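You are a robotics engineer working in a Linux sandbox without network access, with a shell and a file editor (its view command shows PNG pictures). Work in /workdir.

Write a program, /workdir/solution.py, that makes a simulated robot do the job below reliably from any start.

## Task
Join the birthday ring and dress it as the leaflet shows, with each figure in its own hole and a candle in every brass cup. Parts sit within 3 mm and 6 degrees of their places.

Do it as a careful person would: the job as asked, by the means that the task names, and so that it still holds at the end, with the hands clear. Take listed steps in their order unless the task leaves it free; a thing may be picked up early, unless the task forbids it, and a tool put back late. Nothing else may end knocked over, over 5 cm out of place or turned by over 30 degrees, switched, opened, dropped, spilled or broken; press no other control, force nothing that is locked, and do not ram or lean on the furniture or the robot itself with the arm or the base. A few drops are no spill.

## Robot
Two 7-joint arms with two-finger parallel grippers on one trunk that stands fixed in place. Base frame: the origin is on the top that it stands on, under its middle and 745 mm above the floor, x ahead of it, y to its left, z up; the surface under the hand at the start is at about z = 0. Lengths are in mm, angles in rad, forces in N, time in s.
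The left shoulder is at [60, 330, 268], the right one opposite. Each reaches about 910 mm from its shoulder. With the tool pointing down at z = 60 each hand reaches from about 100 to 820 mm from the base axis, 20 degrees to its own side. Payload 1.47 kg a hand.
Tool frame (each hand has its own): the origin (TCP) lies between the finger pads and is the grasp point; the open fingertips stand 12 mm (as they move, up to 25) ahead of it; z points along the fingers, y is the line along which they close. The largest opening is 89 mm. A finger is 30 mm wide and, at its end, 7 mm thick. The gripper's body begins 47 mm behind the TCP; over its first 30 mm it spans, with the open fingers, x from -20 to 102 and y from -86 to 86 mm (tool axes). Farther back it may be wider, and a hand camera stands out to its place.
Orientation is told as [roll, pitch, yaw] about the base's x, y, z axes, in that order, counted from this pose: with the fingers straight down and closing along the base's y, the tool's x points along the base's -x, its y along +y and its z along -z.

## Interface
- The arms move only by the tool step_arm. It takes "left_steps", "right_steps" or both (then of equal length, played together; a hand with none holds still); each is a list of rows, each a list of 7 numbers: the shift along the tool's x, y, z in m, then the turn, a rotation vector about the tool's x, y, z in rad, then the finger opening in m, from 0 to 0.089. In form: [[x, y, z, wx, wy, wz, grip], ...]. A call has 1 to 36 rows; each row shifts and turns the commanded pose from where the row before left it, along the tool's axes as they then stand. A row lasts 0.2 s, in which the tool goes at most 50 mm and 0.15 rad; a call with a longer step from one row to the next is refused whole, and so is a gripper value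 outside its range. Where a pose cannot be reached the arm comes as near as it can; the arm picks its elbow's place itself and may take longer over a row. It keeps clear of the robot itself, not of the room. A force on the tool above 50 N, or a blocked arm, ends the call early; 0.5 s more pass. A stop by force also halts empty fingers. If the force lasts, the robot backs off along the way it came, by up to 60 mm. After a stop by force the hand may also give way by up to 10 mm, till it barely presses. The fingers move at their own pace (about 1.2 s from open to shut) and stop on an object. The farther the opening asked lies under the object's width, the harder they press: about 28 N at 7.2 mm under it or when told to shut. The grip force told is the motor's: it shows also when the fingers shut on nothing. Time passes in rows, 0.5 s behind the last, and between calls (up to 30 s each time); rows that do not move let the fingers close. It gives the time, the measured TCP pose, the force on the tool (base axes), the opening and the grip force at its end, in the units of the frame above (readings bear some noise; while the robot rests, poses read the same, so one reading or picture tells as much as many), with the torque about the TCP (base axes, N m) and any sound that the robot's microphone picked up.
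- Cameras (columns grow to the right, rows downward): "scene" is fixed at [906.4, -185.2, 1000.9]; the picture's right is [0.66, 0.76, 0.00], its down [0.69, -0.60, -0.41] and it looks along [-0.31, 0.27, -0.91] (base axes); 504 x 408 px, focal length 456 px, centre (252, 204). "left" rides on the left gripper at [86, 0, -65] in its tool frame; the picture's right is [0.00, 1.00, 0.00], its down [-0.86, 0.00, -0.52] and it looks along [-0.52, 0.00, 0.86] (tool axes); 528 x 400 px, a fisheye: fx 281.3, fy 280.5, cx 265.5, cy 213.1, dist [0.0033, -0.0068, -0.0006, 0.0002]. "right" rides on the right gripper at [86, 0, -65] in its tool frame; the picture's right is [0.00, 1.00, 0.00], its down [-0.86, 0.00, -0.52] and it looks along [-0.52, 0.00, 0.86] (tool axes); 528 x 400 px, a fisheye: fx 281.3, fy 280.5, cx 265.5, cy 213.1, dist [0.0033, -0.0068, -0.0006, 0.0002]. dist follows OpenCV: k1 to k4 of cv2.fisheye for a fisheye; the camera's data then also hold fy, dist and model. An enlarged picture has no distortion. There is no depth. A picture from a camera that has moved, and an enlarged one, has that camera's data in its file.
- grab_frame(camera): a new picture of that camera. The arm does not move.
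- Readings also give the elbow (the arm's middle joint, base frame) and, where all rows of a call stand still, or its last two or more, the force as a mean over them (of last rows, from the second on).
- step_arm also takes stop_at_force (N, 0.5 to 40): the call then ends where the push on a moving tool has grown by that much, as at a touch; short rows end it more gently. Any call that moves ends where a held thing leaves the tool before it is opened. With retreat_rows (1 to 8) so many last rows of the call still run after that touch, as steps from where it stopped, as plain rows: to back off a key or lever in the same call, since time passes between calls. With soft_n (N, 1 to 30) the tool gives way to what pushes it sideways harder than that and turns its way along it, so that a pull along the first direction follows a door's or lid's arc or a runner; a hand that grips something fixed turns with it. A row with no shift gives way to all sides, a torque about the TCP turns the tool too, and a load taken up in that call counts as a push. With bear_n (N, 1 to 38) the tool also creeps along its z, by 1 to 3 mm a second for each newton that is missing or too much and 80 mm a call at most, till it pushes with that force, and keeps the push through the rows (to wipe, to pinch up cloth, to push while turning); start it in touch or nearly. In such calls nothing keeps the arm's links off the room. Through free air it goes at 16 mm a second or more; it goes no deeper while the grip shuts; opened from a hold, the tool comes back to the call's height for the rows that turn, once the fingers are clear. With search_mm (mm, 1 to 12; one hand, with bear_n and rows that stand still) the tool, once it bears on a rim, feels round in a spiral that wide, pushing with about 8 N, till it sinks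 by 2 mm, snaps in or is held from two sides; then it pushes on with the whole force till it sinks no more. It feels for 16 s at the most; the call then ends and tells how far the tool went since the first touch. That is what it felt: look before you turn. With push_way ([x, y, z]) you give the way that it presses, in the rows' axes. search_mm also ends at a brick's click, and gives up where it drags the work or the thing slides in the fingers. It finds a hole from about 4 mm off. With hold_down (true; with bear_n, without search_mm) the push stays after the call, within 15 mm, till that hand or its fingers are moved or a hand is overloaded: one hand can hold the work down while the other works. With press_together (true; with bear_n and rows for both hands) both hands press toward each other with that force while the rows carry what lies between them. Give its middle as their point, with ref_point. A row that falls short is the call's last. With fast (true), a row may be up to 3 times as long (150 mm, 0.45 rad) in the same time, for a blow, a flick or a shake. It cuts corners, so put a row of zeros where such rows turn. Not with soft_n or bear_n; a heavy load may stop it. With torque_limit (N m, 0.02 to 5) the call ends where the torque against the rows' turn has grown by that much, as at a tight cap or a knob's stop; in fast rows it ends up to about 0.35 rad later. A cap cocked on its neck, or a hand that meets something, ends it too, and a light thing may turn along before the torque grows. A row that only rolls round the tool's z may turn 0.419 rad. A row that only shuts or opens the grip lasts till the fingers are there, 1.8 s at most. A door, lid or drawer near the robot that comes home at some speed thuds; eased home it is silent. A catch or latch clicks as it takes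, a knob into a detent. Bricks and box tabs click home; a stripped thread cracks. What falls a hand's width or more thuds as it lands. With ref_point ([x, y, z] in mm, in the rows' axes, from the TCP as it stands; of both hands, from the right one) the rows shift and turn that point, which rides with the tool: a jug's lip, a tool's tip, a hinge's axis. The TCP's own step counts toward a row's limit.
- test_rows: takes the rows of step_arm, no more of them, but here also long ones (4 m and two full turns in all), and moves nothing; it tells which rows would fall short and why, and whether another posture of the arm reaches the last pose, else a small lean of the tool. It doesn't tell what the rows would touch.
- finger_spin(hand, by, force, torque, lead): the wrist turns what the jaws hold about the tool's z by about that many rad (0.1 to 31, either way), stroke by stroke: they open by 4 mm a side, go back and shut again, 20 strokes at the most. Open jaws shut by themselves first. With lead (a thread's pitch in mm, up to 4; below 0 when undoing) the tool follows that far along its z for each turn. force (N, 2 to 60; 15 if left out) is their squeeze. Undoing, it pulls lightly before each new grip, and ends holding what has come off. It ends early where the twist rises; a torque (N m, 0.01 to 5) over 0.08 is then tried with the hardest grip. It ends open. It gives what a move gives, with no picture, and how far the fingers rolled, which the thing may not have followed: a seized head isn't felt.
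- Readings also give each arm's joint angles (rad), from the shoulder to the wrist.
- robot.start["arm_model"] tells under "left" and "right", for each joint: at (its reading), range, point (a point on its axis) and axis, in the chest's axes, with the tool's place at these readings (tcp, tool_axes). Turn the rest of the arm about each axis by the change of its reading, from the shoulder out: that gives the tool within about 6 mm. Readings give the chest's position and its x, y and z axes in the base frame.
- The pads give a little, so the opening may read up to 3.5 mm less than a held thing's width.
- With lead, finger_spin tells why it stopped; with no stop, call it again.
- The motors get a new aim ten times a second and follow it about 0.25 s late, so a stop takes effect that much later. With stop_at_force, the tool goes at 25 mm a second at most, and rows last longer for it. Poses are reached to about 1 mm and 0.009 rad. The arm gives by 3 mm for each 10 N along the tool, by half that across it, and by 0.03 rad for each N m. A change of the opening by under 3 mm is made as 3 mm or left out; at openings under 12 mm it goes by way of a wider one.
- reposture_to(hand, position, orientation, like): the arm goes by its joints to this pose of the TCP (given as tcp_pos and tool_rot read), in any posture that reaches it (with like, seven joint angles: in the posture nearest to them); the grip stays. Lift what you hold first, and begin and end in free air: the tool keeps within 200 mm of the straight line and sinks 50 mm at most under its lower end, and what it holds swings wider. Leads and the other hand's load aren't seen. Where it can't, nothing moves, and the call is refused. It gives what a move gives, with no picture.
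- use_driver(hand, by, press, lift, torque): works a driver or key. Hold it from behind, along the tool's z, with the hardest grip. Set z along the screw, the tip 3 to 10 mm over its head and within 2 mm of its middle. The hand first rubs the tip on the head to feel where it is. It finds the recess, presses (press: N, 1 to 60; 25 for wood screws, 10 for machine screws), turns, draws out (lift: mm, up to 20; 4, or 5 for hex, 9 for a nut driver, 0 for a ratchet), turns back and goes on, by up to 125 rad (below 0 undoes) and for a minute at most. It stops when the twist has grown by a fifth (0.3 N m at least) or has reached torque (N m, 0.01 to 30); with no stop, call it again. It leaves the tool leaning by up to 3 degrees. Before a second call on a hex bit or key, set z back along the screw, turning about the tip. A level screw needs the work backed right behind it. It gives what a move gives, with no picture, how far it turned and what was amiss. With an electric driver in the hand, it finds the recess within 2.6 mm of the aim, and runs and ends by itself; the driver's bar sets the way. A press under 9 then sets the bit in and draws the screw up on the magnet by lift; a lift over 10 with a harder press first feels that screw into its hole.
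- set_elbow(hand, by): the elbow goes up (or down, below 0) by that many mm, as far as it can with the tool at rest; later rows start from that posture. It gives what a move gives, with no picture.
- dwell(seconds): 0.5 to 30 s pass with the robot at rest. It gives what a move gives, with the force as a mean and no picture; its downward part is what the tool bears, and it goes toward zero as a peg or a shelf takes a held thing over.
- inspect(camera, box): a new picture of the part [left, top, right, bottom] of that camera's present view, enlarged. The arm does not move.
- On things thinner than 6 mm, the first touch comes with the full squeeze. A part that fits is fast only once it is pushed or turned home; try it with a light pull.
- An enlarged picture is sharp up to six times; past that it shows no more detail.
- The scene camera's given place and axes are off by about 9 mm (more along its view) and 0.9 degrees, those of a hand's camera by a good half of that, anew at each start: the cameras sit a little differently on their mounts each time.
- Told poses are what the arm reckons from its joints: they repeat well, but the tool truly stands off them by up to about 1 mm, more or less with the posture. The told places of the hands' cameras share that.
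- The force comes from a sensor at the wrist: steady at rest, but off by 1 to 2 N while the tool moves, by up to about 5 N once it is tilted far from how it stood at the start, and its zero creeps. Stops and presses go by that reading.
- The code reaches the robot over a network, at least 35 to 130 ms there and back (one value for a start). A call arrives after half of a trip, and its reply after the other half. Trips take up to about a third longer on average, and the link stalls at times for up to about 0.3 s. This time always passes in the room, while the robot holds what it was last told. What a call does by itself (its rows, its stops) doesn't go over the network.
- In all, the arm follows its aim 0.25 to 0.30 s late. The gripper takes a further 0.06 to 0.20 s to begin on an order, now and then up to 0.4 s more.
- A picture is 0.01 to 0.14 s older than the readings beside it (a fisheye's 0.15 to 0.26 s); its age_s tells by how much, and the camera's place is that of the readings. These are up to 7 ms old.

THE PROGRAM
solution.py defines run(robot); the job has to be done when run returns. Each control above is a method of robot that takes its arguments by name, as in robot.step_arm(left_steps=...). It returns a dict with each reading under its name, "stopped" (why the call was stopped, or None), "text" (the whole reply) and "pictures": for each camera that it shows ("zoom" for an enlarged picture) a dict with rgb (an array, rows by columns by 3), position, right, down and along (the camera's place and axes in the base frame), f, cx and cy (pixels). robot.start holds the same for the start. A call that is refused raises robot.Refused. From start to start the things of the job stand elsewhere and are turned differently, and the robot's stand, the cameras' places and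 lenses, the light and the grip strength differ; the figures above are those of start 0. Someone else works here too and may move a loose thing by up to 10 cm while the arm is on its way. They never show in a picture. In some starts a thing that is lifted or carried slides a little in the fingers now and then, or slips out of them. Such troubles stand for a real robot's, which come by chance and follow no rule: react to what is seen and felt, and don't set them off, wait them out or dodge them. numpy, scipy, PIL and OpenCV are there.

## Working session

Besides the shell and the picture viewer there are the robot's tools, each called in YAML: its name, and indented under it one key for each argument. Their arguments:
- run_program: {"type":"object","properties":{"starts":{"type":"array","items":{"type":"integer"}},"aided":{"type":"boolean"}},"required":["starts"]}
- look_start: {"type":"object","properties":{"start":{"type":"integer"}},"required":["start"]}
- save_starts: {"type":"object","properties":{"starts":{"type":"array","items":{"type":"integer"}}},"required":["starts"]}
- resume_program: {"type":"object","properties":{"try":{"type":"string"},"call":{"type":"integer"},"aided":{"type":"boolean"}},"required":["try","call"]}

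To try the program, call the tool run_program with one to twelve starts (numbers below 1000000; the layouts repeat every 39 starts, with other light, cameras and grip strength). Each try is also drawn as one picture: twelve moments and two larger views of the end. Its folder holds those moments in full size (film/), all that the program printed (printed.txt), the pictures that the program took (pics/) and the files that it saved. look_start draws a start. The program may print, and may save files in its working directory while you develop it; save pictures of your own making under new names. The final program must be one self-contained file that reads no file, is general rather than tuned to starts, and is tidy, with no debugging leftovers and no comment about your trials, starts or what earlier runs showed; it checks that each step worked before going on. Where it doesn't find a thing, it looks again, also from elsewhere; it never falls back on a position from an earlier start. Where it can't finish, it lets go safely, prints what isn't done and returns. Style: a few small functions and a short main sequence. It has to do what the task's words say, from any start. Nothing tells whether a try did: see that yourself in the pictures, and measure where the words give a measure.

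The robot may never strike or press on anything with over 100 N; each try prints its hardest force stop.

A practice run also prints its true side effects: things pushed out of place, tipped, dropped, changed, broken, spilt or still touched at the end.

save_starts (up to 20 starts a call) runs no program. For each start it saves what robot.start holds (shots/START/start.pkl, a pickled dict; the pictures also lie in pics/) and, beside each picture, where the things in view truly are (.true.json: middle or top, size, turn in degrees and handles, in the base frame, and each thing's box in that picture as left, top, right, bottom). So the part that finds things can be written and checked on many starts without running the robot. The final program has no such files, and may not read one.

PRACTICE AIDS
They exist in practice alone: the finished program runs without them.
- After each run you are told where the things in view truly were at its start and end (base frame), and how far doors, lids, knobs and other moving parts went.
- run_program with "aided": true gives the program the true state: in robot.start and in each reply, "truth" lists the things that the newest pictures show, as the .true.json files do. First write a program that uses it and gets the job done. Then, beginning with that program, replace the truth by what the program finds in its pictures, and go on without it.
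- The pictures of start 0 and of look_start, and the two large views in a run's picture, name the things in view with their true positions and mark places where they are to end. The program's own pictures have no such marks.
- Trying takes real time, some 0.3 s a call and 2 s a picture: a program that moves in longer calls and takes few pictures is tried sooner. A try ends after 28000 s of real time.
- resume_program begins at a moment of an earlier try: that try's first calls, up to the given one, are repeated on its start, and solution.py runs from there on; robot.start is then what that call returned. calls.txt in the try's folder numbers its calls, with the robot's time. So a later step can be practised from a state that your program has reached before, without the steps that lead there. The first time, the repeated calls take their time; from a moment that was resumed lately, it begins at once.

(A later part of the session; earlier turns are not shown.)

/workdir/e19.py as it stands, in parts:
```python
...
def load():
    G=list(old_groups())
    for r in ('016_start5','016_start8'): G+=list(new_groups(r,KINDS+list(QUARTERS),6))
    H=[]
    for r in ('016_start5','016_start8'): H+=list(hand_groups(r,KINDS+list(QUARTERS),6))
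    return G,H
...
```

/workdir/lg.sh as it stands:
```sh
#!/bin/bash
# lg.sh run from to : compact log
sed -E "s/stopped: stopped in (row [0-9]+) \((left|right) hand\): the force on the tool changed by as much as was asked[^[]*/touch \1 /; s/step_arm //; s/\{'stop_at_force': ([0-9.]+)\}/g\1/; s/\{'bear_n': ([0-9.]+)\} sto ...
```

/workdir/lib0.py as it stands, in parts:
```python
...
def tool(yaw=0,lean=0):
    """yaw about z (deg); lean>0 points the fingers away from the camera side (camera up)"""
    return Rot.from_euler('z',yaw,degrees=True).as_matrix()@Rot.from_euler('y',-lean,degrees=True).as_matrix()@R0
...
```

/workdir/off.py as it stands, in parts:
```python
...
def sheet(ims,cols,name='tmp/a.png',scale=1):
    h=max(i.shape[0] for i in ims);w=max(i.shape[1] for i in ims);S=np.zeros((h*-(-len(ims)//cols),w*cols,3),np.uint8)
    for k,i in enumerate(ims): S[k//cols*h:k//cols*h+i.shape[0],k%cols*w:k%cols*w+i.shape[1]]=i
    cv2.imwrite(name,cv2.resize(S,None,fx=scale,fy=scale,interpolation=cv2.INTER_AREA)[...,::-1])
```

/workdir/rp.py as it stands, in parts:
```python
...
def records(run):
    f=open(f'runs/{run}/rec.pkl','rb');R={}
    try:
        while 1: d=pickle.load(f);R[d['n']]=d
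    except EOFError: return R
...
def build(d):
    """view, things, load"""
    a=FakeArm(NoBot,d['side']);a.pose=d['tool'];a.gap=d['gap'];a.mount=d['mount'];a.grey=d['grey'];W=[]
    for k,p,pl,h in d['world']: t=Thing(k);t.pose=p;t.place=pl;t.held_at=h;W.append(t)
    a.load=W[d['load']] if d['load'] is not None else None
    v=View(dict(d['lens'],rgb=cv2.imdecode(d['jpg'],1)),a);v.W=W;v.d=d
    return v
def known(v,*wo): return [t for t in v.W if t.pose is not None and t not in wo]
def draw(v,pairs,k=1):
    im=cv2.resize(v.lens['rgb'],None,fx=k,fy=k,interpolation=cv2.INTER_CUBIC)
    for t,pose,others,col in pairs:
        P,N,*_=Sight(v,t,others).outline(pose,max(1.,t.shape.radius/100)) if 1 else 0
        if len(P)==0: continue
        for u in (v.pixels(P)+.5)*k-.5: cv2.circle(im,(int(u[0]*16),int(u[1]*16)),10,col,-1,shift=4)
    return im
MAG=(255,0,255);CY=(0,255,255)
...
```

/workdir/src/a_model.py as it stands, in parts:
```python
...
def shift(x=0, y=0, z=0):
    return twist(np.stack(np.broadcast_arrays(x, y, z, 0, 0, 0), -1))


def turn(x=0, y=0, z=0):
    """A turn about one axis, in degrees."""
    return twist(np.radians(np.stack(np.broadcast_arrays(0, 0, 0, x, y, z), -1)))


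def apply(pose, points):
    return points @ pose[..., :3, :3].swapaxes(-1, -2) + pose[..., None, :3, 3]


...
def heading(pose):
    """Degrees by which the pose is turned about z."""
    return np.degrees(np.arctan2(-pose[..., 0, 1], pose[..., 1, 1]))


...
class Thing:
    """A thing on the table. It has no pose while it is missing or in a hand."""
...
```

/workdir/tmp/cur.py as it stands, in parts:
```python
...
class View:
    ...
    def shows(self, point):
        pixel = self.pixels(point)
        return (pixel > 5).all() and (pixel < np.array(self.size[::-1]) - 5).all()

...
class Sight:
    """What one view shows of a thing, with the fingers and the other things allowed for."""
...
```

```bash
cd /workdir && ./lg.sh 017_start12 95 206 | grep -v 'advance\|took' | sed -E 's/^ ?[0-9]+ //; s/ h-?[0-9.]+//' | cut -c1-130; grep -h survey runs/017*/log.txt | awk '{print $12,$13,$14,$16}' | sort | uniq | column -c 200
```

```text
c441 v121 locate toadstool [422.1,174.6,10.6] t0 q=0.86 [err [0.1,0.6,1.6] T0]
c441 v121 plan toadstool 24 left cost 0.5 lean 0 phi 0 hold at [0,0,12.0] 0s
c451 v123 load [0.8,0.5,-0.5,-0.4,1.2,0] s=0.66 gap 37.7 [err [-1.0,0.5,1.1] T1]
c453 v124 ring 1 [-0.2,2.7,0.1,0,0,-0.1] q=0.91
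c454 v124 lined up [372.2,-79.6,71.7] lean 1 [0.5,0.3,0.4,2.0,-0.2,0.8,-1.9]
c455 v124 g4 touch row 13 [372.4,-79.8,83.1] [0.2,0.6,0.4] 37.7 
c456 v124 bear8 [373.6,-79.6,73.1] [-1.5,4.1,9.8] 37.7 
c469 v127 ring 3 [0.4,-2.4,-0.3,0,0,-0.1] q=0.82
c469 v127 fills True toadstool green [-0.3,-0.2,1.2] t0 q=0.87 [err [-0.5,-1.7,1.3] T0]
c481 v130 locate fir [331.1,99.6,8.8] t0 q=0.92 [err [0.1,0.6,-0.2] T0]
c481 v130 plan fir 24 left cost 0.7 lean 0 phi 0 hold at [0,0,13.0] 0s
c491 v132 load [1.7,0.7,-0.9,0.4,-0.9,0] s=0.63 gap 28.1 [err [-1.6,0.4,0.8] T0]
c493 v133 ring 1 [-0.1,3.0,0.1,0,0,-0.1] q=0.91
c496 v134 load [0,0.1,0.3,-0.1,0,0] s=0.67 gap 28.1 [err [-1.1,0.7,1.6] T2]
c498 v135 ring 1 [0.1,-0.1,-0.1,0,0,0] q=0.92
c499 v135 lined up [478.3,-121.9,65.3] lean 1 [0.8,0.6,0.1,1.5,0,1.0,-2.2]
c500 v135 g4 touch row 13 [477.9,-121.4,75.7] [0.6,0.7,0.1] 28.1 
c501 v135 bear8 [479.4,-122.0,66.6] [-1.5,2.7,7.7] 28.1 
c515 v138 ring 3 [0.5,-2.5,0.2,0,0,0.5] q=0.86
c515 v138 fills True fir yellow [0.4,0.7,-0.5] t0 q=0.97 [err [0.6,-1.9,-0.3] T0]
c526 v141 locate acorn [410.9,334.6,0] t0 q=0.90 [err [-0.1,0.6,-0.5] T0]
c526 v141 plan acorn 24 left cost 0.8 lean 0 phi 0 hold at [0,0,12.0] 0s
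c536 v143 load [-0.3,-0.5,-0.2,0.2,0,0] s=0.72 gap 29.6 [err [1.1,0.2,1.2] T0]
c538 v144 ring 1 [-0.2,2.0,-0.2,0,0,-0.1] q=0.92
c539 v144 lined up [519.0,-18.0,69.3] lean 0 [0,0.6,0.8,1.7,-0.5,1.0,1.1]
c553 v147 ring 3 [0.1,-2.1,0.2,0,0,0.1] q=0.92
c553 v147 fills True acorn red [-0.3,0,-0.3] t0 q=0.91 [err [0.2,-1.8,-0.6] T0]
c564 v150 locate gnome [477.8,303.6,8.9] t0 q=0.92 [err [-0.2,0.6,-0.1] T0]
c564 v150 plan gnome 24 left cost 1.2 lean 0 phi 0 hold at [0,0,20.0] 1s
c574 v152 load [0,0.5,-2.1,0.6,-0.7,0] s=0.73 gap 25.9 [err [-0.5,0.1,0.4] T1]
c576 v153 ring 1 [0,2.6,-0.1,0,0,-0.1] q=0.92
c579 v154 load [1.2,0.4,-0.2,0.1,-0.4,0] s=0.71 gap 25.9 [err [-1.4,1.5,1.1] T0]
c581 v155 ring 1 [0,-0.3,0.4,0,0,0] q=0.87
c582 v155 lined up [415.9,23.3,56.9] lean 1 [0.2,0.2,0.5,2.2,-0.2,0.7,-2.7]
c583 v155 g4 touch row 12 [415.7,22.6,68.0] [0.6,0.8,0.5] 25.9 
c584 v155 bear8 [415.9,22.7,66.9] [-2.4,3.1,8.8] 25.9 
c588 v156 load [0.2,-0.1,-0.1,-0.4,-0.2,-0.1] s=0.77 gap 25.9 [err [-1.4,1.5,1.0] T1]
c590 v157 ring 1 [0.1,-0.3,-0.2,0,0,0] q=0.83
c591 v157 lined up [416.3,23.0,56.6] lean 1 [0.2,0.3,0.5,2.2,-0.2,0.8,-2.7]
c592 v157 g4 touch row 13 [416.1,22.2,67.1] [0.6,0.6,0] 25.9 
c593 v157 bear8 [416.5,21.7,60.5] [0.7,0.6,0] 25.9 
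c597 v158 load [0.1,0.2,-0.4,0,0,0.1] s=0.75 gap 25.9 [err [-1.9,1.4,1.3] T1]
c599 v159 ring 1 [0.7,-0.9,-0.1,0,0,-0.3] q=0.80
c600 v159 lined up [417.3,22.1,56.1] lean 1 [0.2,0.3,0.5,2.2,-0.2,0.8,-2.7]
c601 v159 g4 touch row 13 [417.6,21.8,67.5] [0.3,0.7,0.3] 25.9 
c602 v159 bear8 [417.5,21.6,67.3] [-2.2,2.9,7.0] 25.9 
c606 v160 load [0.1,-0.1,0.2,-0.1,0,0] s=0.76 gap 25.9 [err [-1.8,1.8,0.9] T1]
c608 v161 ring 1 [0,-0.2,0,0,0,-0.1] q=0.81
c609 v161 lined up [417.5,22.0,56.3] lean 1 [0.2,0.3,0.5,2.2,-0.2,0.8,-2.7]
c610 v161 g4 touch row 17 [416.8,22.1,57.3] [0.7,0.4,0.5] 25.9 
c623 v164 ring 3 [0.2,-1.6,-0.1,0,0,0.5] q=0.83
c623 v164 fills True gnome blue [0.2,0,-0.4] t0 q=0.88 [err [-0.9,-0.6,-0.4] T0]
c633 v167 locate candle [370.0,94.6,10.1] t0 q=0.91 [err [0,0.6,0.6] T0]
c633 v167 plan candle 24 left cost 0.7 lean 0 phi 0 hold at [0,0,13.0] 0s
c643 v169 load [0.8,0.4,0.4,-0.1,0,0] s=0.74 gap 12.6 [err [-0.5,1.3,1.3] T0]
c645 v170 ring 1 [0.4,2.4,0.3,0,0,-0.3] q=0.91
c646 v170 lined up [374.0,-20.2,100.8] lean 0 [-1.1,-0.3,1.9,2.2,0.4,0.9,2.5]
c647 v170 g4 touch row 17 [374.4,-20.7,101.9] [0,0.8,1.0] 12.6 
c659 v173 ring 3 [-0.4,-2.5,-0.4,0,0,0.3] q=0.90
c659 v173 fills True candle green [-0.9,-0.5,1.0] t0 q=0.86 [err [-0.4,-1.2,0.4] T0]
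c670 v176 locate candle [370.1,148.6,10.0] t0 q=0.91 [err [0.1,0.6,0.5] T0]
c670 v176 plan candle 24 left cost 0.6 lean 0 phi 0 hold at [0,0,13.0] 0s
c680 v178 load [0,0.4,-0.3,0,-0.8,0] s=0.76 gap 12.6 [err [-0.8,0.6,0.6] T1]
c682 v179 ring 1 [0.1,2.8,0,0,0,-0.5] q=0.72
c683 v179 lined up [417.8,-121.8,99.7] lean 1 [0.4,0.5,0.6,1.7,-0.3,1.0,-1.1]
c684 v179 g4 touch row 17 [417.6,-122.2,101.0] [0.6,0.6,0.7] 12.6 
c696 v182 ring 3 [-0.2,-2.9,0.2,0,0,0.4] q=0.90
c705 v185 fills True cup green [-0.3,-0.9,0] t0 q=0.57 [err [0,-1.1,0.5] T0]
c705 v185 locate cup [374.0,-22.1,17.2] t0 q=0.57 [err [0,-1.1,0.5] T0]
c705 v185 fills True candle yellow [0.1,-0.1,1.0] t0 q=0.90 [err [-0.1,-1.9,0.6] T0]
c716 v188 locate candle [370.0,202.6,9.8] t0 q=0.92 [err [0,0.6,0.3] T0]
c716 v188 plan candle 24 left cost 0.8 lean 0 phi 0 hold at [0,0,13.0] 0s
c726 v190 load [0.3,0,-0.8,0,-0.8,0.1] s=0.77 gap 12.6 [err [-0.1,-0.3,1.3] T0]
c728 v191 ring 1 [-0.2,2.5,-0.2,0,0,0.1] q=0.87
c731 v192 load [1.3,-0.1,-0.8,0.1,-0.7,0.1] s=0.75 gap 12.6 [err [-1.0,-0.8,1.7] T0]
c733 v193 ring 1 [0,0.2,-0.1,0,0,0] q=0.89
c734 v193 lined up [520.7,-76.2,98.2] lean 1 [0.6,0.6,0.2,1.6,-0.1,1.0,-0.9]
c735 v193 g4 touch row 17 [520.9,-76.3,100.8] [0.3,0.3,0.8] 12.6 
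c736 v193 bear8 [521.1,-76.7,100.6] [-1.2,1.7,7.5] 12.6 
c748 v196 ring 3 [0.2,-2.6,0.3,0,0,0] q=0.90
c757 v199 fills True cup yellow [-0.3,-0.2,-0.2] t0 q=0.60 [err [0.1,-1.5,0.2] T0]
c757 v199 locate cup [417.1,-124.5,16.9] t0 q=0.60 [err [0.1,-1.5,0.2] T0]
c757 v199 fills True candle red [-0.5,0.6,0.5] t0 q=0.88 [err [-0.6,-1.0,0.1] T0]
c768 v202 locate candle [370.0,256.7,9.6] t0 q=0.90 [err [0,0.7,0.1] T0]
c768 v202 plan candle 24 left cost 0.7 lean 0 phi 0 hold at [0,0,13.0] 0s
c778 v204 load [-1.9,-0.2,1.0,0.1,0.6,0] s=0.65 gap 12.9 [err [-1.4,0.5,-1.7] T0]
c780 v205 ring 1 [-0.1,2.4,0.1,0,0,-0.1] q=0.85
c783 v206 load [0,-0.3,-0.4,-0.1,0.1,0.1] s=0.67 gap 12.9 [err [-1.7,0.6,-1.2] T1]
c785 v207 ring 1 [0.1,0.1,-0.1,0,0,0] q=0.79
c786 v207 lined up [478.7,23.8,100.7] lean 1 [0.1,0.3,0.5,2.0,-0.2,0.9,0.9]
c800 v210 ring 3 [0.2,-2.5,-0.2,0,0,0] q=0.89
c810 v213 fills True cup yellow [-0.2,-0.7,0.3] t0 q=0.58 [err [0,-1.4,0.4] T0]
c810 v213 locate cup [417.0,-124.4,17.2] t0 q=0.58 [err [0,-1.4,0.4] T0]
c819 v216 fills True cup red [-0.7,0.8,-0.1] t0 q=0.55 [err [-0.5,-1.1,0.1] T0]
c819 v216 locate cup [520.5,-80.1,16.8] t0 q=0.55 [err [-0.5,-1.1,0.1] T0]
c819 v216 fills True candle blue [0.4,0.1,-1.2] t0 q=0.84 [err [-0.4,-1.1,-1.7] T0]
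c822 v216 END cpu 223sbash: column: command not found
```

View /workdir/runs/017_start12/film.png

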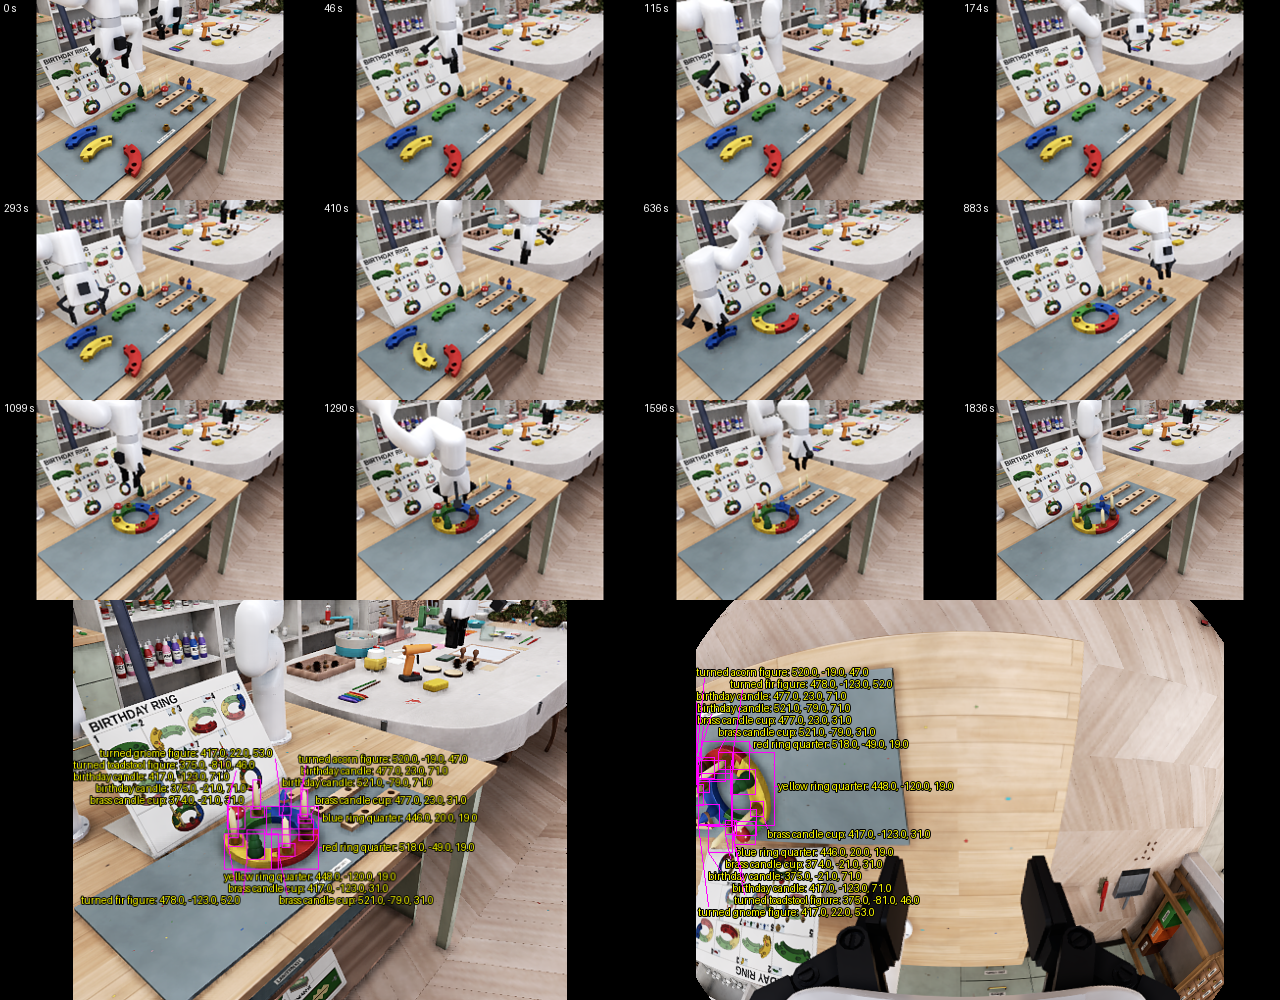

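```bash
cd /workdir && ls runs/017_start12 runs/017_start12/film; ls runs/017_start12/pics | wc -l; tail -8 runs/017_start12/calls.txt | cut -c1-250; grep -h 'survey' runs/017_start12/log.txt; du -sh runs/017_start12; df -h . | tail -1
```

```text
runs/017_start12:
calls.txt
film
film.png
log.txt
pics
printed.txt
rec.pkl
solution.py

runs/017_start12/film:
00_0s.png
01_46s.png
02_115s.png
03_174s.png
04_293s.png
05_410s.png
06_636s.png
07_883s.png
08_1099s.png
09_1290s.png
10_1596s.png
11_1836s.png
438
815 1817.5 s step_arm
816 1817.6 s inspect
817 1821.5 s step_arm
818 1822.3 s step_arm
819 1822.3 s inspect
820 1826.0 s step_arm
821 1833.9 s step_arm
822 1836.3 s step_arm
   231 c74 v25 survey 82s board [475.0, -50.5, -0.0] t0 h-0.1 leaflet [274.2, -36.7, -0.0] t0 h3.8
   433 c155 v50 survey 20s board [474.4, -50.5, -0.0] t0 h-0.0 leaflet [265.8, -36.5, -0.0] t0 h7.2
117M	runs/017_start12
/dev/vda        252G  5.0G   77G   7% /
```

```bash
cd /workdir && cat > e25.py <<'E'
from rp import *
for s in sys.argv[2:]:
    R=records(f'{sys.argv[1]}_start{s}');last=None;o=[];le=None
    for n,d in R.items():
        for x in d['truth']:
            if 'leaflet' in x['name']:
                k=(tuple(x['centre']),x['yaw'])
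                if k!=last: o.append(f"v{n} {x['centre'][:2]} {x['yaw']} size {x['size'] if last is None else ''}");last=k
        p=d['world'][1][1]
        if p is not None and (le is None or not np.allclose(p,le)): le=p;o.append(f"<{np.round((p@shift(-96))[:2,3]).tolist()} {heading(p):.0f}>")
    print(s,*o[:12])
E
python3 e25.py 017 12 8 9 11 5 14 0 1 7 19 27 13
```

```text
12 <[188.0, -41.0] 2> v9 [188.0, -40.0] 92.0 size [420.0, 193.0, 265.0] v18 [189.0, -40.0] 92.0 size  <[178.0, -43.0] 4> <[171.0, -49.0] 7> v128 [191.0, -41.0] 93.0 size 
8 <[306.0, -50.0] -1> v17 [303.0, -49.0] 89.0 size [420.0, 193.0, 265.0] <[302.0, -49.0] -1> <[300.0, -49.0] -1> <[302.0, -49.0] -1> <[302.0, -49.0] -1> <[301.0, -49.0] -1> <[302.0, -49.0] -1> <[301.0, -49.0] -1>
9 <[295.0, 6.0] 1> <[296.0, 11.0] 1>
11 <[84.0, 44.0] -2> v4 [179.0, 58.0] 89.0 size [420.0, 193.0, 265.0] <[177.0, 58.0] -1> <[184.0, 60.0] -3> <[199.0, 65.0] -7> <[198.0, 65.0] -7> <[197.0, 65.0] -6> <[195.0, 32.0] -7>
5 <[281.0, 2.0] -1> v18 [285.0, 0.0] 90.0 size [420.0, 193.0, 265.0] <[266.0, 4.0] -4> <[283.0, -0.0] -0> <[283.0, -0.0] 0> <[282.0, 0.0] -0>
14 <[276.0, -61.0] 0> v18 [285.0, -57.0] 90.0 size [420.0, 193.0, 265.0] <[276.0, -60.0] 2> <[272.0, -61.0] 2>
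0 <[182.0, -81.0] 23> v4 [225.0, -47.0] 98.0 size [420.0, 193.0, 265.0] <[221.0, -48.0] 8> <[221.0, -47.0] 8> <[201.0, -58.0] 14> <[223.0, -47.0] 8> <[193.0, 54.0] 13> <[217.0, -48.0] 8> <[214.0, -48.0] 7>
1 <[145.0, -57.0] 16> v4 [181.0, -41.0] 97.0 size [420.0, 193.0, 265.0] <[175.0, -38.0] 6> <[178.0, -38.0] 6> v111 [189.0, -42.0] 99.0 size  <[173.0, -48.0] 12> <[185.0, -42.0] 9> <[179.0, -47.0] 11> <[182.0, -41.0] 8>
7 <[277.0, -0.0] 0> v18 [285.0, 0.0] 90.0 size [420.0, 193.0, 265.0] <[282.0, -1.0] 0> <[283.0, -1.0] -0> <[283.0, -1.0] -0>
19 <[218.0, -38.0] 2> v18 [229.0, -40.0] 91.0 size [420.0, 193.0, 265.0] <[224.0, -39.0] 1> <[224.0, -39.0] 1> <[224.0, -39.0] 1> <[226.0, -39.0] 1> <[226.0, -39.0] 1> <[226.0, -38.0] 1> <[226.0, -39.0] 1>
27 <[292.0, 55.0] -1> <[289.0, 54.0] -2> <[287.0, 55.0] -2> v132 [290.0, 54.0] 88.0 size [420.0, 193.0, 265.0] <[256.0, 45.0] 7> <[287.0, 54.0] -2> <[288.0, 55.0] -2> <[261.0, 42.0] 7>
13 <[116.0, -97.0] 7> v4 [176.0, -46.0] 95.0 size [420.0, 193.0, 265.0] <[177.0, -47.0] 5> <[177.0, -49.0] 8> v123 [192.0, -50.0] 99.0 size  <[189.0, -50.0] 9> <[186.0, -51.0] 10> <[189.0, -51.0] 9> <[189.0, -50.0] 9> <[183.0, -53.0] 11>
```

View /workdir/runs/017_start12/film/11_1836s.png

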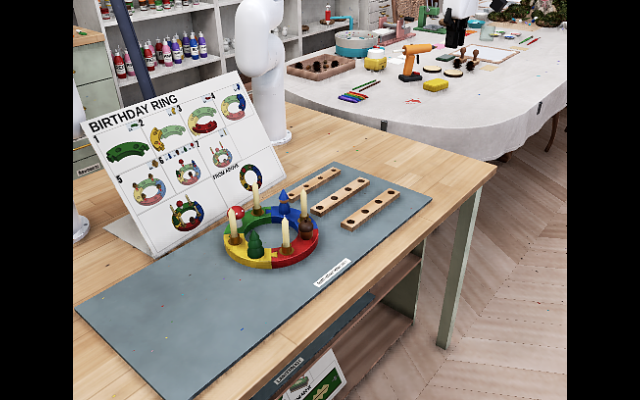

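```bash
cd /workdir && c() { ./lg.sh 017_start$1 $2 $3 | grep -v 'advance' | sed -E 's/^ ?[0-9]+ //; s/ h-?[0-9.]+//' | cut -c1-150; }; ./lg.sh 017_start27 | grep -n 'SETBACK' | cut -c1-90; echo; ./lg.sh 017_start27 | grep -B3 'fell short' | sed -E 's/^ ?[0-9]+ //' | head -22 | cut -c1-170; echo; ./lg.sh 017_start27 | grep -A12 'locate gnome' | head -24 | sed -E 's/^ ?[0-9]+ //'| cut -c1-150; echo "### 19"; ./lg.sh 017_start19 | grep -B8 -m1 'no way to take' | sed -E 's/^ ?[0-9]+ //'| cut -c1-150
```

```text
30: 409 c172 v49 !! SETBACK in step the blue has slipped q=0.81
32: 411 c173 v49 !! SETBACK in step the blue has slipped q=0.81
111: 1094 c483 v134 !! SETBACK in travel the right hand did not get there: it fell short q
120: 1256 c532 v152 !! SETBACK in travel the right hand did not get there: it fell short q
128: 1410 c582 v170 !! SETBACK in travel the right hand did not get there: it fell short q
136: 1559 c632 v188 !! SETBACK in travel the right hand did not get there: it fell short q
144: 1717 c684 v206 !! SETBACK in travel the right hand did not get there: it fell short q

c470 v131 == advance fir yellow
c480 v134 locate fir [395.2,334.4,19.4] t100 h7.6 q=0.90 [err [0.8,1.1,-0.7] T100]
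c480 v134 plan fir 24 right cost 12.5 lean 60 phi 40 hold at [-8.0,0,22.0] 1s
c483 v134 fell short right [-190.27,-93.41,111.41,0,0.11,0] [0.65,0.63,1.0,1.51,-1.46,1.53,1.88]
c483 v134 !! SETBACK in travel the right hand did not get there: it fell short q=0.90
--
c520 v149 == advance fir yellow
c529 v152 locate fir [395.0,334.6,19.5] t100 h2.0 q=0.88 [err [0.5,1.3,-0.4] T100]
c529 v152 plan fir 24 right cost 10.4 lean 60 phi 40 hold at [-8.0,0,22.0] 1s
c532 v152 fell short right [-143.23,-132.61,77.06,0,0.16,0] [-0.84,-0.86,1.82,1.84,0,0.69,1.27]
c532 v152 !! SETBACK in travel the right hand did not get there: it fell short q=0.88
--
c570 v167 == advance fir yellow
c579 v170 locate fir [394.7,334.8,19.3] t100 h0.9 q=0.87 [err [0.3,1.5,-0.8] T100]
c579 v170 plan fir 24 right cost 10.5 lean 60 phi 40 hold at [-8.0,0,22.0] 0s
c582 v170 fell short right [-190.18,-95.01,110.58,0.01,0.11,0] [0.7,0.59,0.9,1.51,-1.4,1.49,1.88]
c582 v170 !! SETBACK in travel the right hand did not get there: it fell short q=0.87
--
c620 v185 == advance fir yellow
c629 v188 locate fir [395.3,334.6,19.9] t100 h-148.8 q=0.90 [err [0.9,1.4,-0.1] T100]
c629 v188 plan fir 24 right cost 13.0 lean 50 phi 50 hold at [-8.0,0,22.0] 0s
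c632 v188 fell short right [-157.14,-42.45,133.09,0,0.05,0] [1.0,0.69,0.61,1.22,-1.22,1.43,1.76]

c214 v64 locate gnome [640.1,418.0,24.8] t106 h96.7 q=0.89 [err [0.5,1.4,1.1] T106]
c214 v64 find gnome [640.1,418.0,24.8] t106 h96.7 [err [0.5,1.4,1.1] T106]
c214 v64 survey 39s board [576.0,49.8,0] t0 h-0.2 leaflet [382.6,51.7,0] t0 h-1.8
c223 v67 ring 3 [-0.1,2.1,0.2,0,0,0.2] q=0.89
c223 v67 fills True red yellow [-0.7,0.1,-0.1] t0 h0.6 q=0.90 [err [1.0,1.2,0.6] T0]
c223 v67 == advance blue red
c234 v70 locate blue [451.7,-196.6,8.8] t0 h-5.8 q=0.94 [err [0.1,-1.6,-0.2] T0]
c234 v70 plan blue 1 right cost 1.4 lean 0 phi 0 hold at [-16.0,-2.0,16.0] 0s
c241 v71 took blue [-0.2,-0.1,0,0,0,0.1] q=0.92 gap 44.5
c244 v72 load [0.1,-0.3,0.1,0,0,1.0] s=0.65 gap 44.5 [err [0.8,-2.6,-0.6] T0]
c246 v73 ring 1 [-1.1,-3.2,-0.4,0,0,-0.3] q=0.92
c249 v74 load [0,0.1,0.2,-0.1,0,0.1] s=0.66 gap 44.5 [err [0.9,-1.9,-0.7] T1]
c251 v75 ring 1 [0.1,0.1,-0.3,0,0,0] q=0.92
### 19
c250 v69 g3 touch row 10 [612.9,-179.3,59.3] [0.1,0,0] 26.7 
c252 v69 == advance cup yellow
c262 v72 locate cup [697.5,-31.9,18.1] t109 h-163.3 q=0.91 [err [-0.1,0.1,-0.6] T109]
c262 v72 no plan cup 24 0s
c262 v72 move_aside
c262 v72 no plan cup 60 0s
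c262 v72 no plan cup 60 0s
c262 v72 no plan cup 60 0s
c262 v72 !! SETBACK in advance there is no way to take the cup q=0.91
```

```bash
cd /workdir && ./lg.sh 017_start1 | grep -A100 -m1 'plan cup 24.*phi [1-9][0-9]' | grep -v 'advance\|ring\|survey\|fills' | sed -E 's/^ ?[0-9]+ //; s/ h-?[0-9.]+//' | cut -c1-140 | head -24; echo ...;  ./lg.sh 017_start1 | grep -A30 -m1 'plan gnome' | grep -v 'advance\|ring\|survey\|fills' | sed -E 's/^ ?[0-9]+ //; s/ h-?[0-9.]+//' | cut -c1-140; echo '### 0';  ./lg.sh 017_start0 | grep -A36 -m1 'plan toadstool' | grep -v 'advance\|ring\|survey\|fills' | sed -E 's/^ ?[0-9]+ //; s/ h-?[0-9.]+//' | cut -c1-140
```

```text
c550 v156 plan cup 24 left cost 7.8 lean 13 phi 50 hold at [-12.0,0,20.0] 0s
c558 v157 took cup [-1.3,1.2,0,0,0,0] q=0.79 gap 20.5
c561 v158 load [1.4,0.7,-0.3,-0.1,0.4,-2.5] s=0.45 gap 20.5 [err [-0.8,0.6,1.7] T1]
c564 v159 lined up [481.1,76.8,61.5] lean 50 [-0.3,1.0,0.9,1.5,-0.1,1.5,-2.2]
c565 v159 g4 touch row 17 [480.9,76.7,61.4] [-0.3,0,1.2] 20.5 
c586 v165 locate toadstool [459.0,252.8,12.0] t0 q=0.87 [err [-1.0,0.8,1.0] T0]
c586 v165 plan toadstool 24 left cost 0.7 lean 0 phi 0 hold at [0,0,12.0] 0s
c593 v166 took toadstool [0.4,-0.1,0,0,0,0] q=0.80 gap 37.3
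c596 v167 load [0.5,-0.1,-0.8,0.2,1.3,0] s=0.71 gap 37.3 [err [0.2,0.7,2.4] T0]
c599 v168 lined up [371.6,-29.0,71.2] lean 1 [0,0.3,0.9,2.2,-0.3,0.8,1.7]
c600 v168 g4 touch row 13 [371.4,-28.8,83.2] [-0.2,-0.2,0] 37.3 
c601 v168 bear8 [370.7,-29.3,73.1] [-2.3,2.0,7.4] 37.3 
c624 v174 locate cup [414.9,-72.9,17.2] t0 q=0.87 [err [0.9,0.1,0.5] T0]
c635 v177 locate fir [625.4,70.3,8.8] t1 q=0.89 [err [-1.0,0.5,-0.2] T0]
c635 v177 plan fir 24 left cost 0.7 lean 1 phi 0 hold at [0,0,13.0] 0s
c642 v178 took fir [0.2,-0.2,0,0,0,0] q=0.85 gap 26.7
c645 v179 load [1.3,0,-0.3,0.2,-0.6,0] s=0.63 gap 26.7 [err [0,-0.1,1.3] T1]
c648 v180 lined up [472.6,-71.4,66.9] lean 1 [0.6,0.5,0.2,1.8,-0.1,0.9,0.5]
c649 v180 g4 touch row 17 [473.0,-72.0,67.3] [-0.7,-0.3,0.2] 26.7 
c670 v186 locate acorn [426.1,314.7,9.2] t0 q=0.87 [err [-0.9,0.7,-0.3] T0]
c670 v186 plan acorn 24 left cost 0.6 lean 0 phi 0 hold at [0,0,12.0] 0s
c677 v187 took acorn [0.2,-0.4,0,0,0,0] q=0.92 gap 30.7
c680 v188 load [-0.4,0.6,-0.4,-0.1,0,0] s=0.67 gap 30.7 [err [-1.9,-0.3,0.4] T0]
c683 v189 lined up [516.6,32.0,69.2] lean 0 [0.3,0.4,0.3,1.9,-0.2,0.9,-0.5]
...
c719 v198 plan gnome 24 left cost 1.7 lean 0 phi 0 hold at [0,0,20.0] 0s
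c726 v199 took gnome [-0.3,-0.2,0,0,0,0] q=0.88 gap 26.1
c729 v200 load [1.9,0.1,5.5,0,-32.9,0] s=0.49 gap 26.1 [err [-4.2,-5.1,-7.9] T0]
c734 v202 load [-4.8,-0.1,9.5,0,-5.1,-0.1] s=0.61 gap 26.1 [err [-7.3,-9.2,-14.6] T33]
c739 v204 load [-2.1,0.1,3.5,0,-0.4,0] s=0.61 gap 26.1 [err [-8.4,-10.4,-17.8] T38]
c744 v206 load [-1.9,0,3.4,0,-0.3,0] s=0.62 gap 26.1 [err [-9.2,-10.9,-20.7] T38]
c749 v208 load [-1.9,0.2,3.3,-0.2,-11.2,-0.4] s=0.64 gap 26.1 [err [-8.3,-9.4,-26.3] T38]
c751 v209 !! SETBACK in line_up the gnome does not come into line with its place q=0.90
c751 v209 put_away
c753 v209 g3 touch row 23 [387.1,-155.6,40.6] [-0.4,-0.1,-0.2] 25.1 
c784 v221 find gnome [380.4,-178.6,23.9] t94 [err [0.4,0.3,0.7] T94]
c804 v227 locate gnome [380.4,-179.2,23.6] t93 q=0.93 [err [0.3,-0.3,0.5] T94]
c804 v227 plan gnome 24 left cost 15.2 lean 23 phi 70 hold at [-8.0,0,22.0] 1s
c812 v228 took gnome [-0.8,0.4,0,0,0,0] q=0.83 gap 25.1
c816 v229 !! SETBACK in see_load the gnome has shifted in the fingers q=0.37
c816 v229 put_away
c816 v229 !! SETBACK in best_tool there is no way to set the gnome down q=0.37
c817 v229 g3 touch row 10 [427.0,85.3,65.7] [-0.6,-0.1,-0.2] 25.1 
c850 v241 find gnome [403.0,63.1,20.8] t16 [err [-4.9,-4.4,2.5] T0]
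### 0
c380 v101 plan toadstool 24 left cost 7.0 lean 24 phi 50 hold at [8.0,0,16.0] 2s
c388 v102 took toadstool [-0.2,0.1,0,0,0,0] q=0.81 gap 37.3
c391 v103 load [3.0,-0.3,-0.6,0,2.8,-0.5] s=0.76 gap 37.3 [err [0.3,2.1,3.2] T1]
c396 v105 load [-0.2,-0.3,-0.2,0,0.6,-0.7] s=0.80 gap 37.3 [err [0.6,1.7,3.1] T3]
c399 v106 lined up [415.7,-95.5,63.0] lean 47 [1.2,0.9,-0.1,1.2,-0.5,1.6,2.4]
c400 v106 g4 touch row 12 [415.4,-95.6,77.1] [-0.1,-0.5,1.2] 37.3 
c401 v106 bear8 [415.6,-95.9,77.0] [-0.7,0.5,7.9] 37.3 
c405 v107 load [-0.1,0.1,0.1,0,0.3,0.3] s=0.81 gap 37.3 [err [0.8,2.4,2.9] T4]
c408 v108 lined up [415.9,-95.5,63.0] lean 46 [1.2,0.9,-0.1,1.2,-0.5,1.6,2.4]
c409 v108 g4 touch row 12 [415.8,-95.9,77.1] [-0.1,-0.5,0.9] 37.3 
c410 v108 bear8 [416.3,-96.0,77.1] [-0.4,0.1,5.7] 37.3 
c414 v109 load [0,0.1,-0.1,0,0.5,0.2] s=0.82 gap 37.3 [err [0.8,2.3,3.3] T4]
c417 v110 lined up [415.9,-95.3,63.1] lean 46 [1.2,0.9,-0.2,1.2,-0.5,1.6,2.4]
c418 v110 g4 touch row 12 [415.7,-95.2,77.1] [-0.2,-0.4,0.9] 37.3 
c419 v110 bear8 [416.2,-95.5,76.9] [-0.8,0.5,8.1] 37.3 
c423 v111 load [0.2,-0.1,-0.1,0,0.5,-0.2] s=0.80 gap 37.3 [err [0.6,2.3,3.7] T5]
c426 v112 lined up [416.0,-95.4,63.2] lean 45 [1.2,0.9,-0.1,1.3,-0.5,1.6,2.4]
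c427 v112 g4 touch row 12 [416.0,-95.2,77.0] [-0.2,-0.4,0.8] 37.3 
c428 v112 bear8 [416.5,-95.6,76.9] [-1.3,1.0,7.9] 37.3 
c429 v112 !! SETBACK in insert the toadstool does not go into its place q=0.94
c429 v112 put_away
c431 v112 g3 touch row 13 [510.3,-235.9,45.8] [0.3,-0.4,0.6] 37.3 
c461 v124 find toadstool [496.0,-278.6,17.4] t76 [err [0.6,0.1,0.5] T75]
c482 v130 locate toadstool [496.2,-278.3,16.6] t75 q=0.83 [err [0.5,0.4,0.3] T75]
c482 v130 plan toadstool 24 right cost 5.0 lean 25 phi 50 hold at [0,0,16.0] 0s
c489 v131 took toadstool [-0.2,-0.4,0,0,0,0] q=0.86 gap 36.7
c492 v132 load [1.7,0.3,-1.2,-0.1,-0.7,0.5] s=0.68 gap 36.7 [err [0.4,-1.8,0.6] T1]
c495 v133 lined up [426.5,-90.3,71.4] lean 49 [-0.5,0.3,0.7,2.3,0.8,1.0,0.8]
```

```bash
cd /workdir && cat > sv.py <<'E'
"""sv.py run start:view ... : draw stored views with the world (magenta) and the load as of the NEXT record (cyan)"""
from rp import *
run=sys.argv[1];C={};ims=[]
for a in sys.argv[2:]:
    s,n=a.split(':');n=int(n);R=C.get(s) or C.setdefault(s,records(f'{run}_start{s}'));v=build(R[n])
    pairs=[(t,t.pose,known(v,t),MAG) for t in known(v) if (v.shows(t.middle) or t.shape.radius>60) and 'see_load' not in R[n]['why']]
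    if v.load:
        pairs.append((v.load,v.tool@v.load.held_at,[],(255,255,0)))
        if n+1 in R: pairs.append((v.load,v.tool@R[n+1]['world'][R[n]['load']][3],[],CY))
    im=draw(v,pairs);cv2.putText(im,a,(5,20),0,.7,(255,255,255),2);ims.append(im)
sheet(ims,3 if len(ims)<7 else 4,scale=1 if len(ims)<7 else .75)
E
python3 sv.py 017 1:200 0:103 12:152 1:158 1:229 12:38
```

```text
(no output)
```

View /workdir/tmp/a.png

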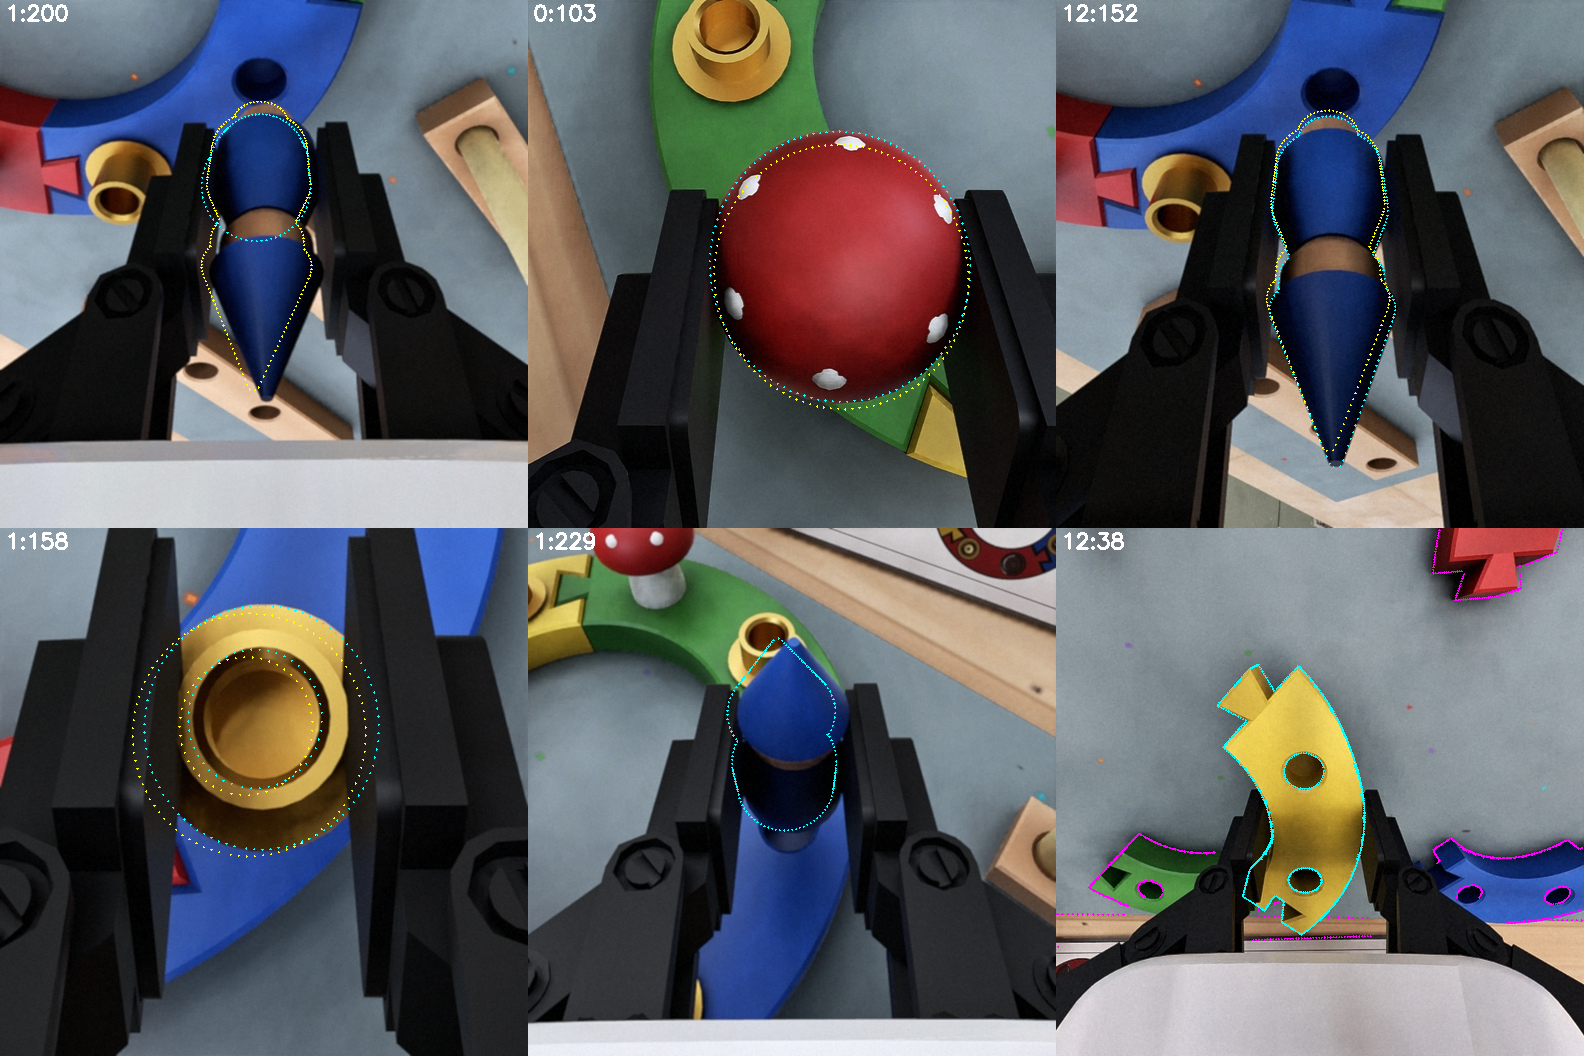

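```bash
cd /workdir && cat > e26.py <<'E'
from rp import *
def leaflet_truth(R,n):
    for m in sorted(R,key=lambda m:abs(m-n)):
        for x in R[m]['truth']:
            if 'leaflet' in x['name']: return shift(*x['centre'][:2])@turn(z=x['yaw']-90)@shift(96)
def surveys(R):
    ns=[n for n,d in R.items() if 'survey' in d['why'] and 'locate' not in d['why']]
    return [ns[i:i+12] for i in range(0,len(ns)-11,12)]
if __name__=='__main__':
    R=records('017_start11');ns=[1,2]+surveys(R)[2];ims=[]
    for n in ns:
        v=build(R[n]);t=Thing('leaflet');p=leaflet_truth(R,n)
        if v.arm.grey is None: v.arm.grey=R[5]['grey']
        im=draw(v,[(t,p,[],MAG)])
        if n in ns[:2] or v.shows(apply(p,np.array([[-30,0,60.]]))[0]): ims+=[im,np.uint8(255*np.dstack([Sight(v,t,[]).paint]*3))]
    sheet(ims[:16],4,scale=.7)
E
python3 e26.py
```

```text
(no output)
```

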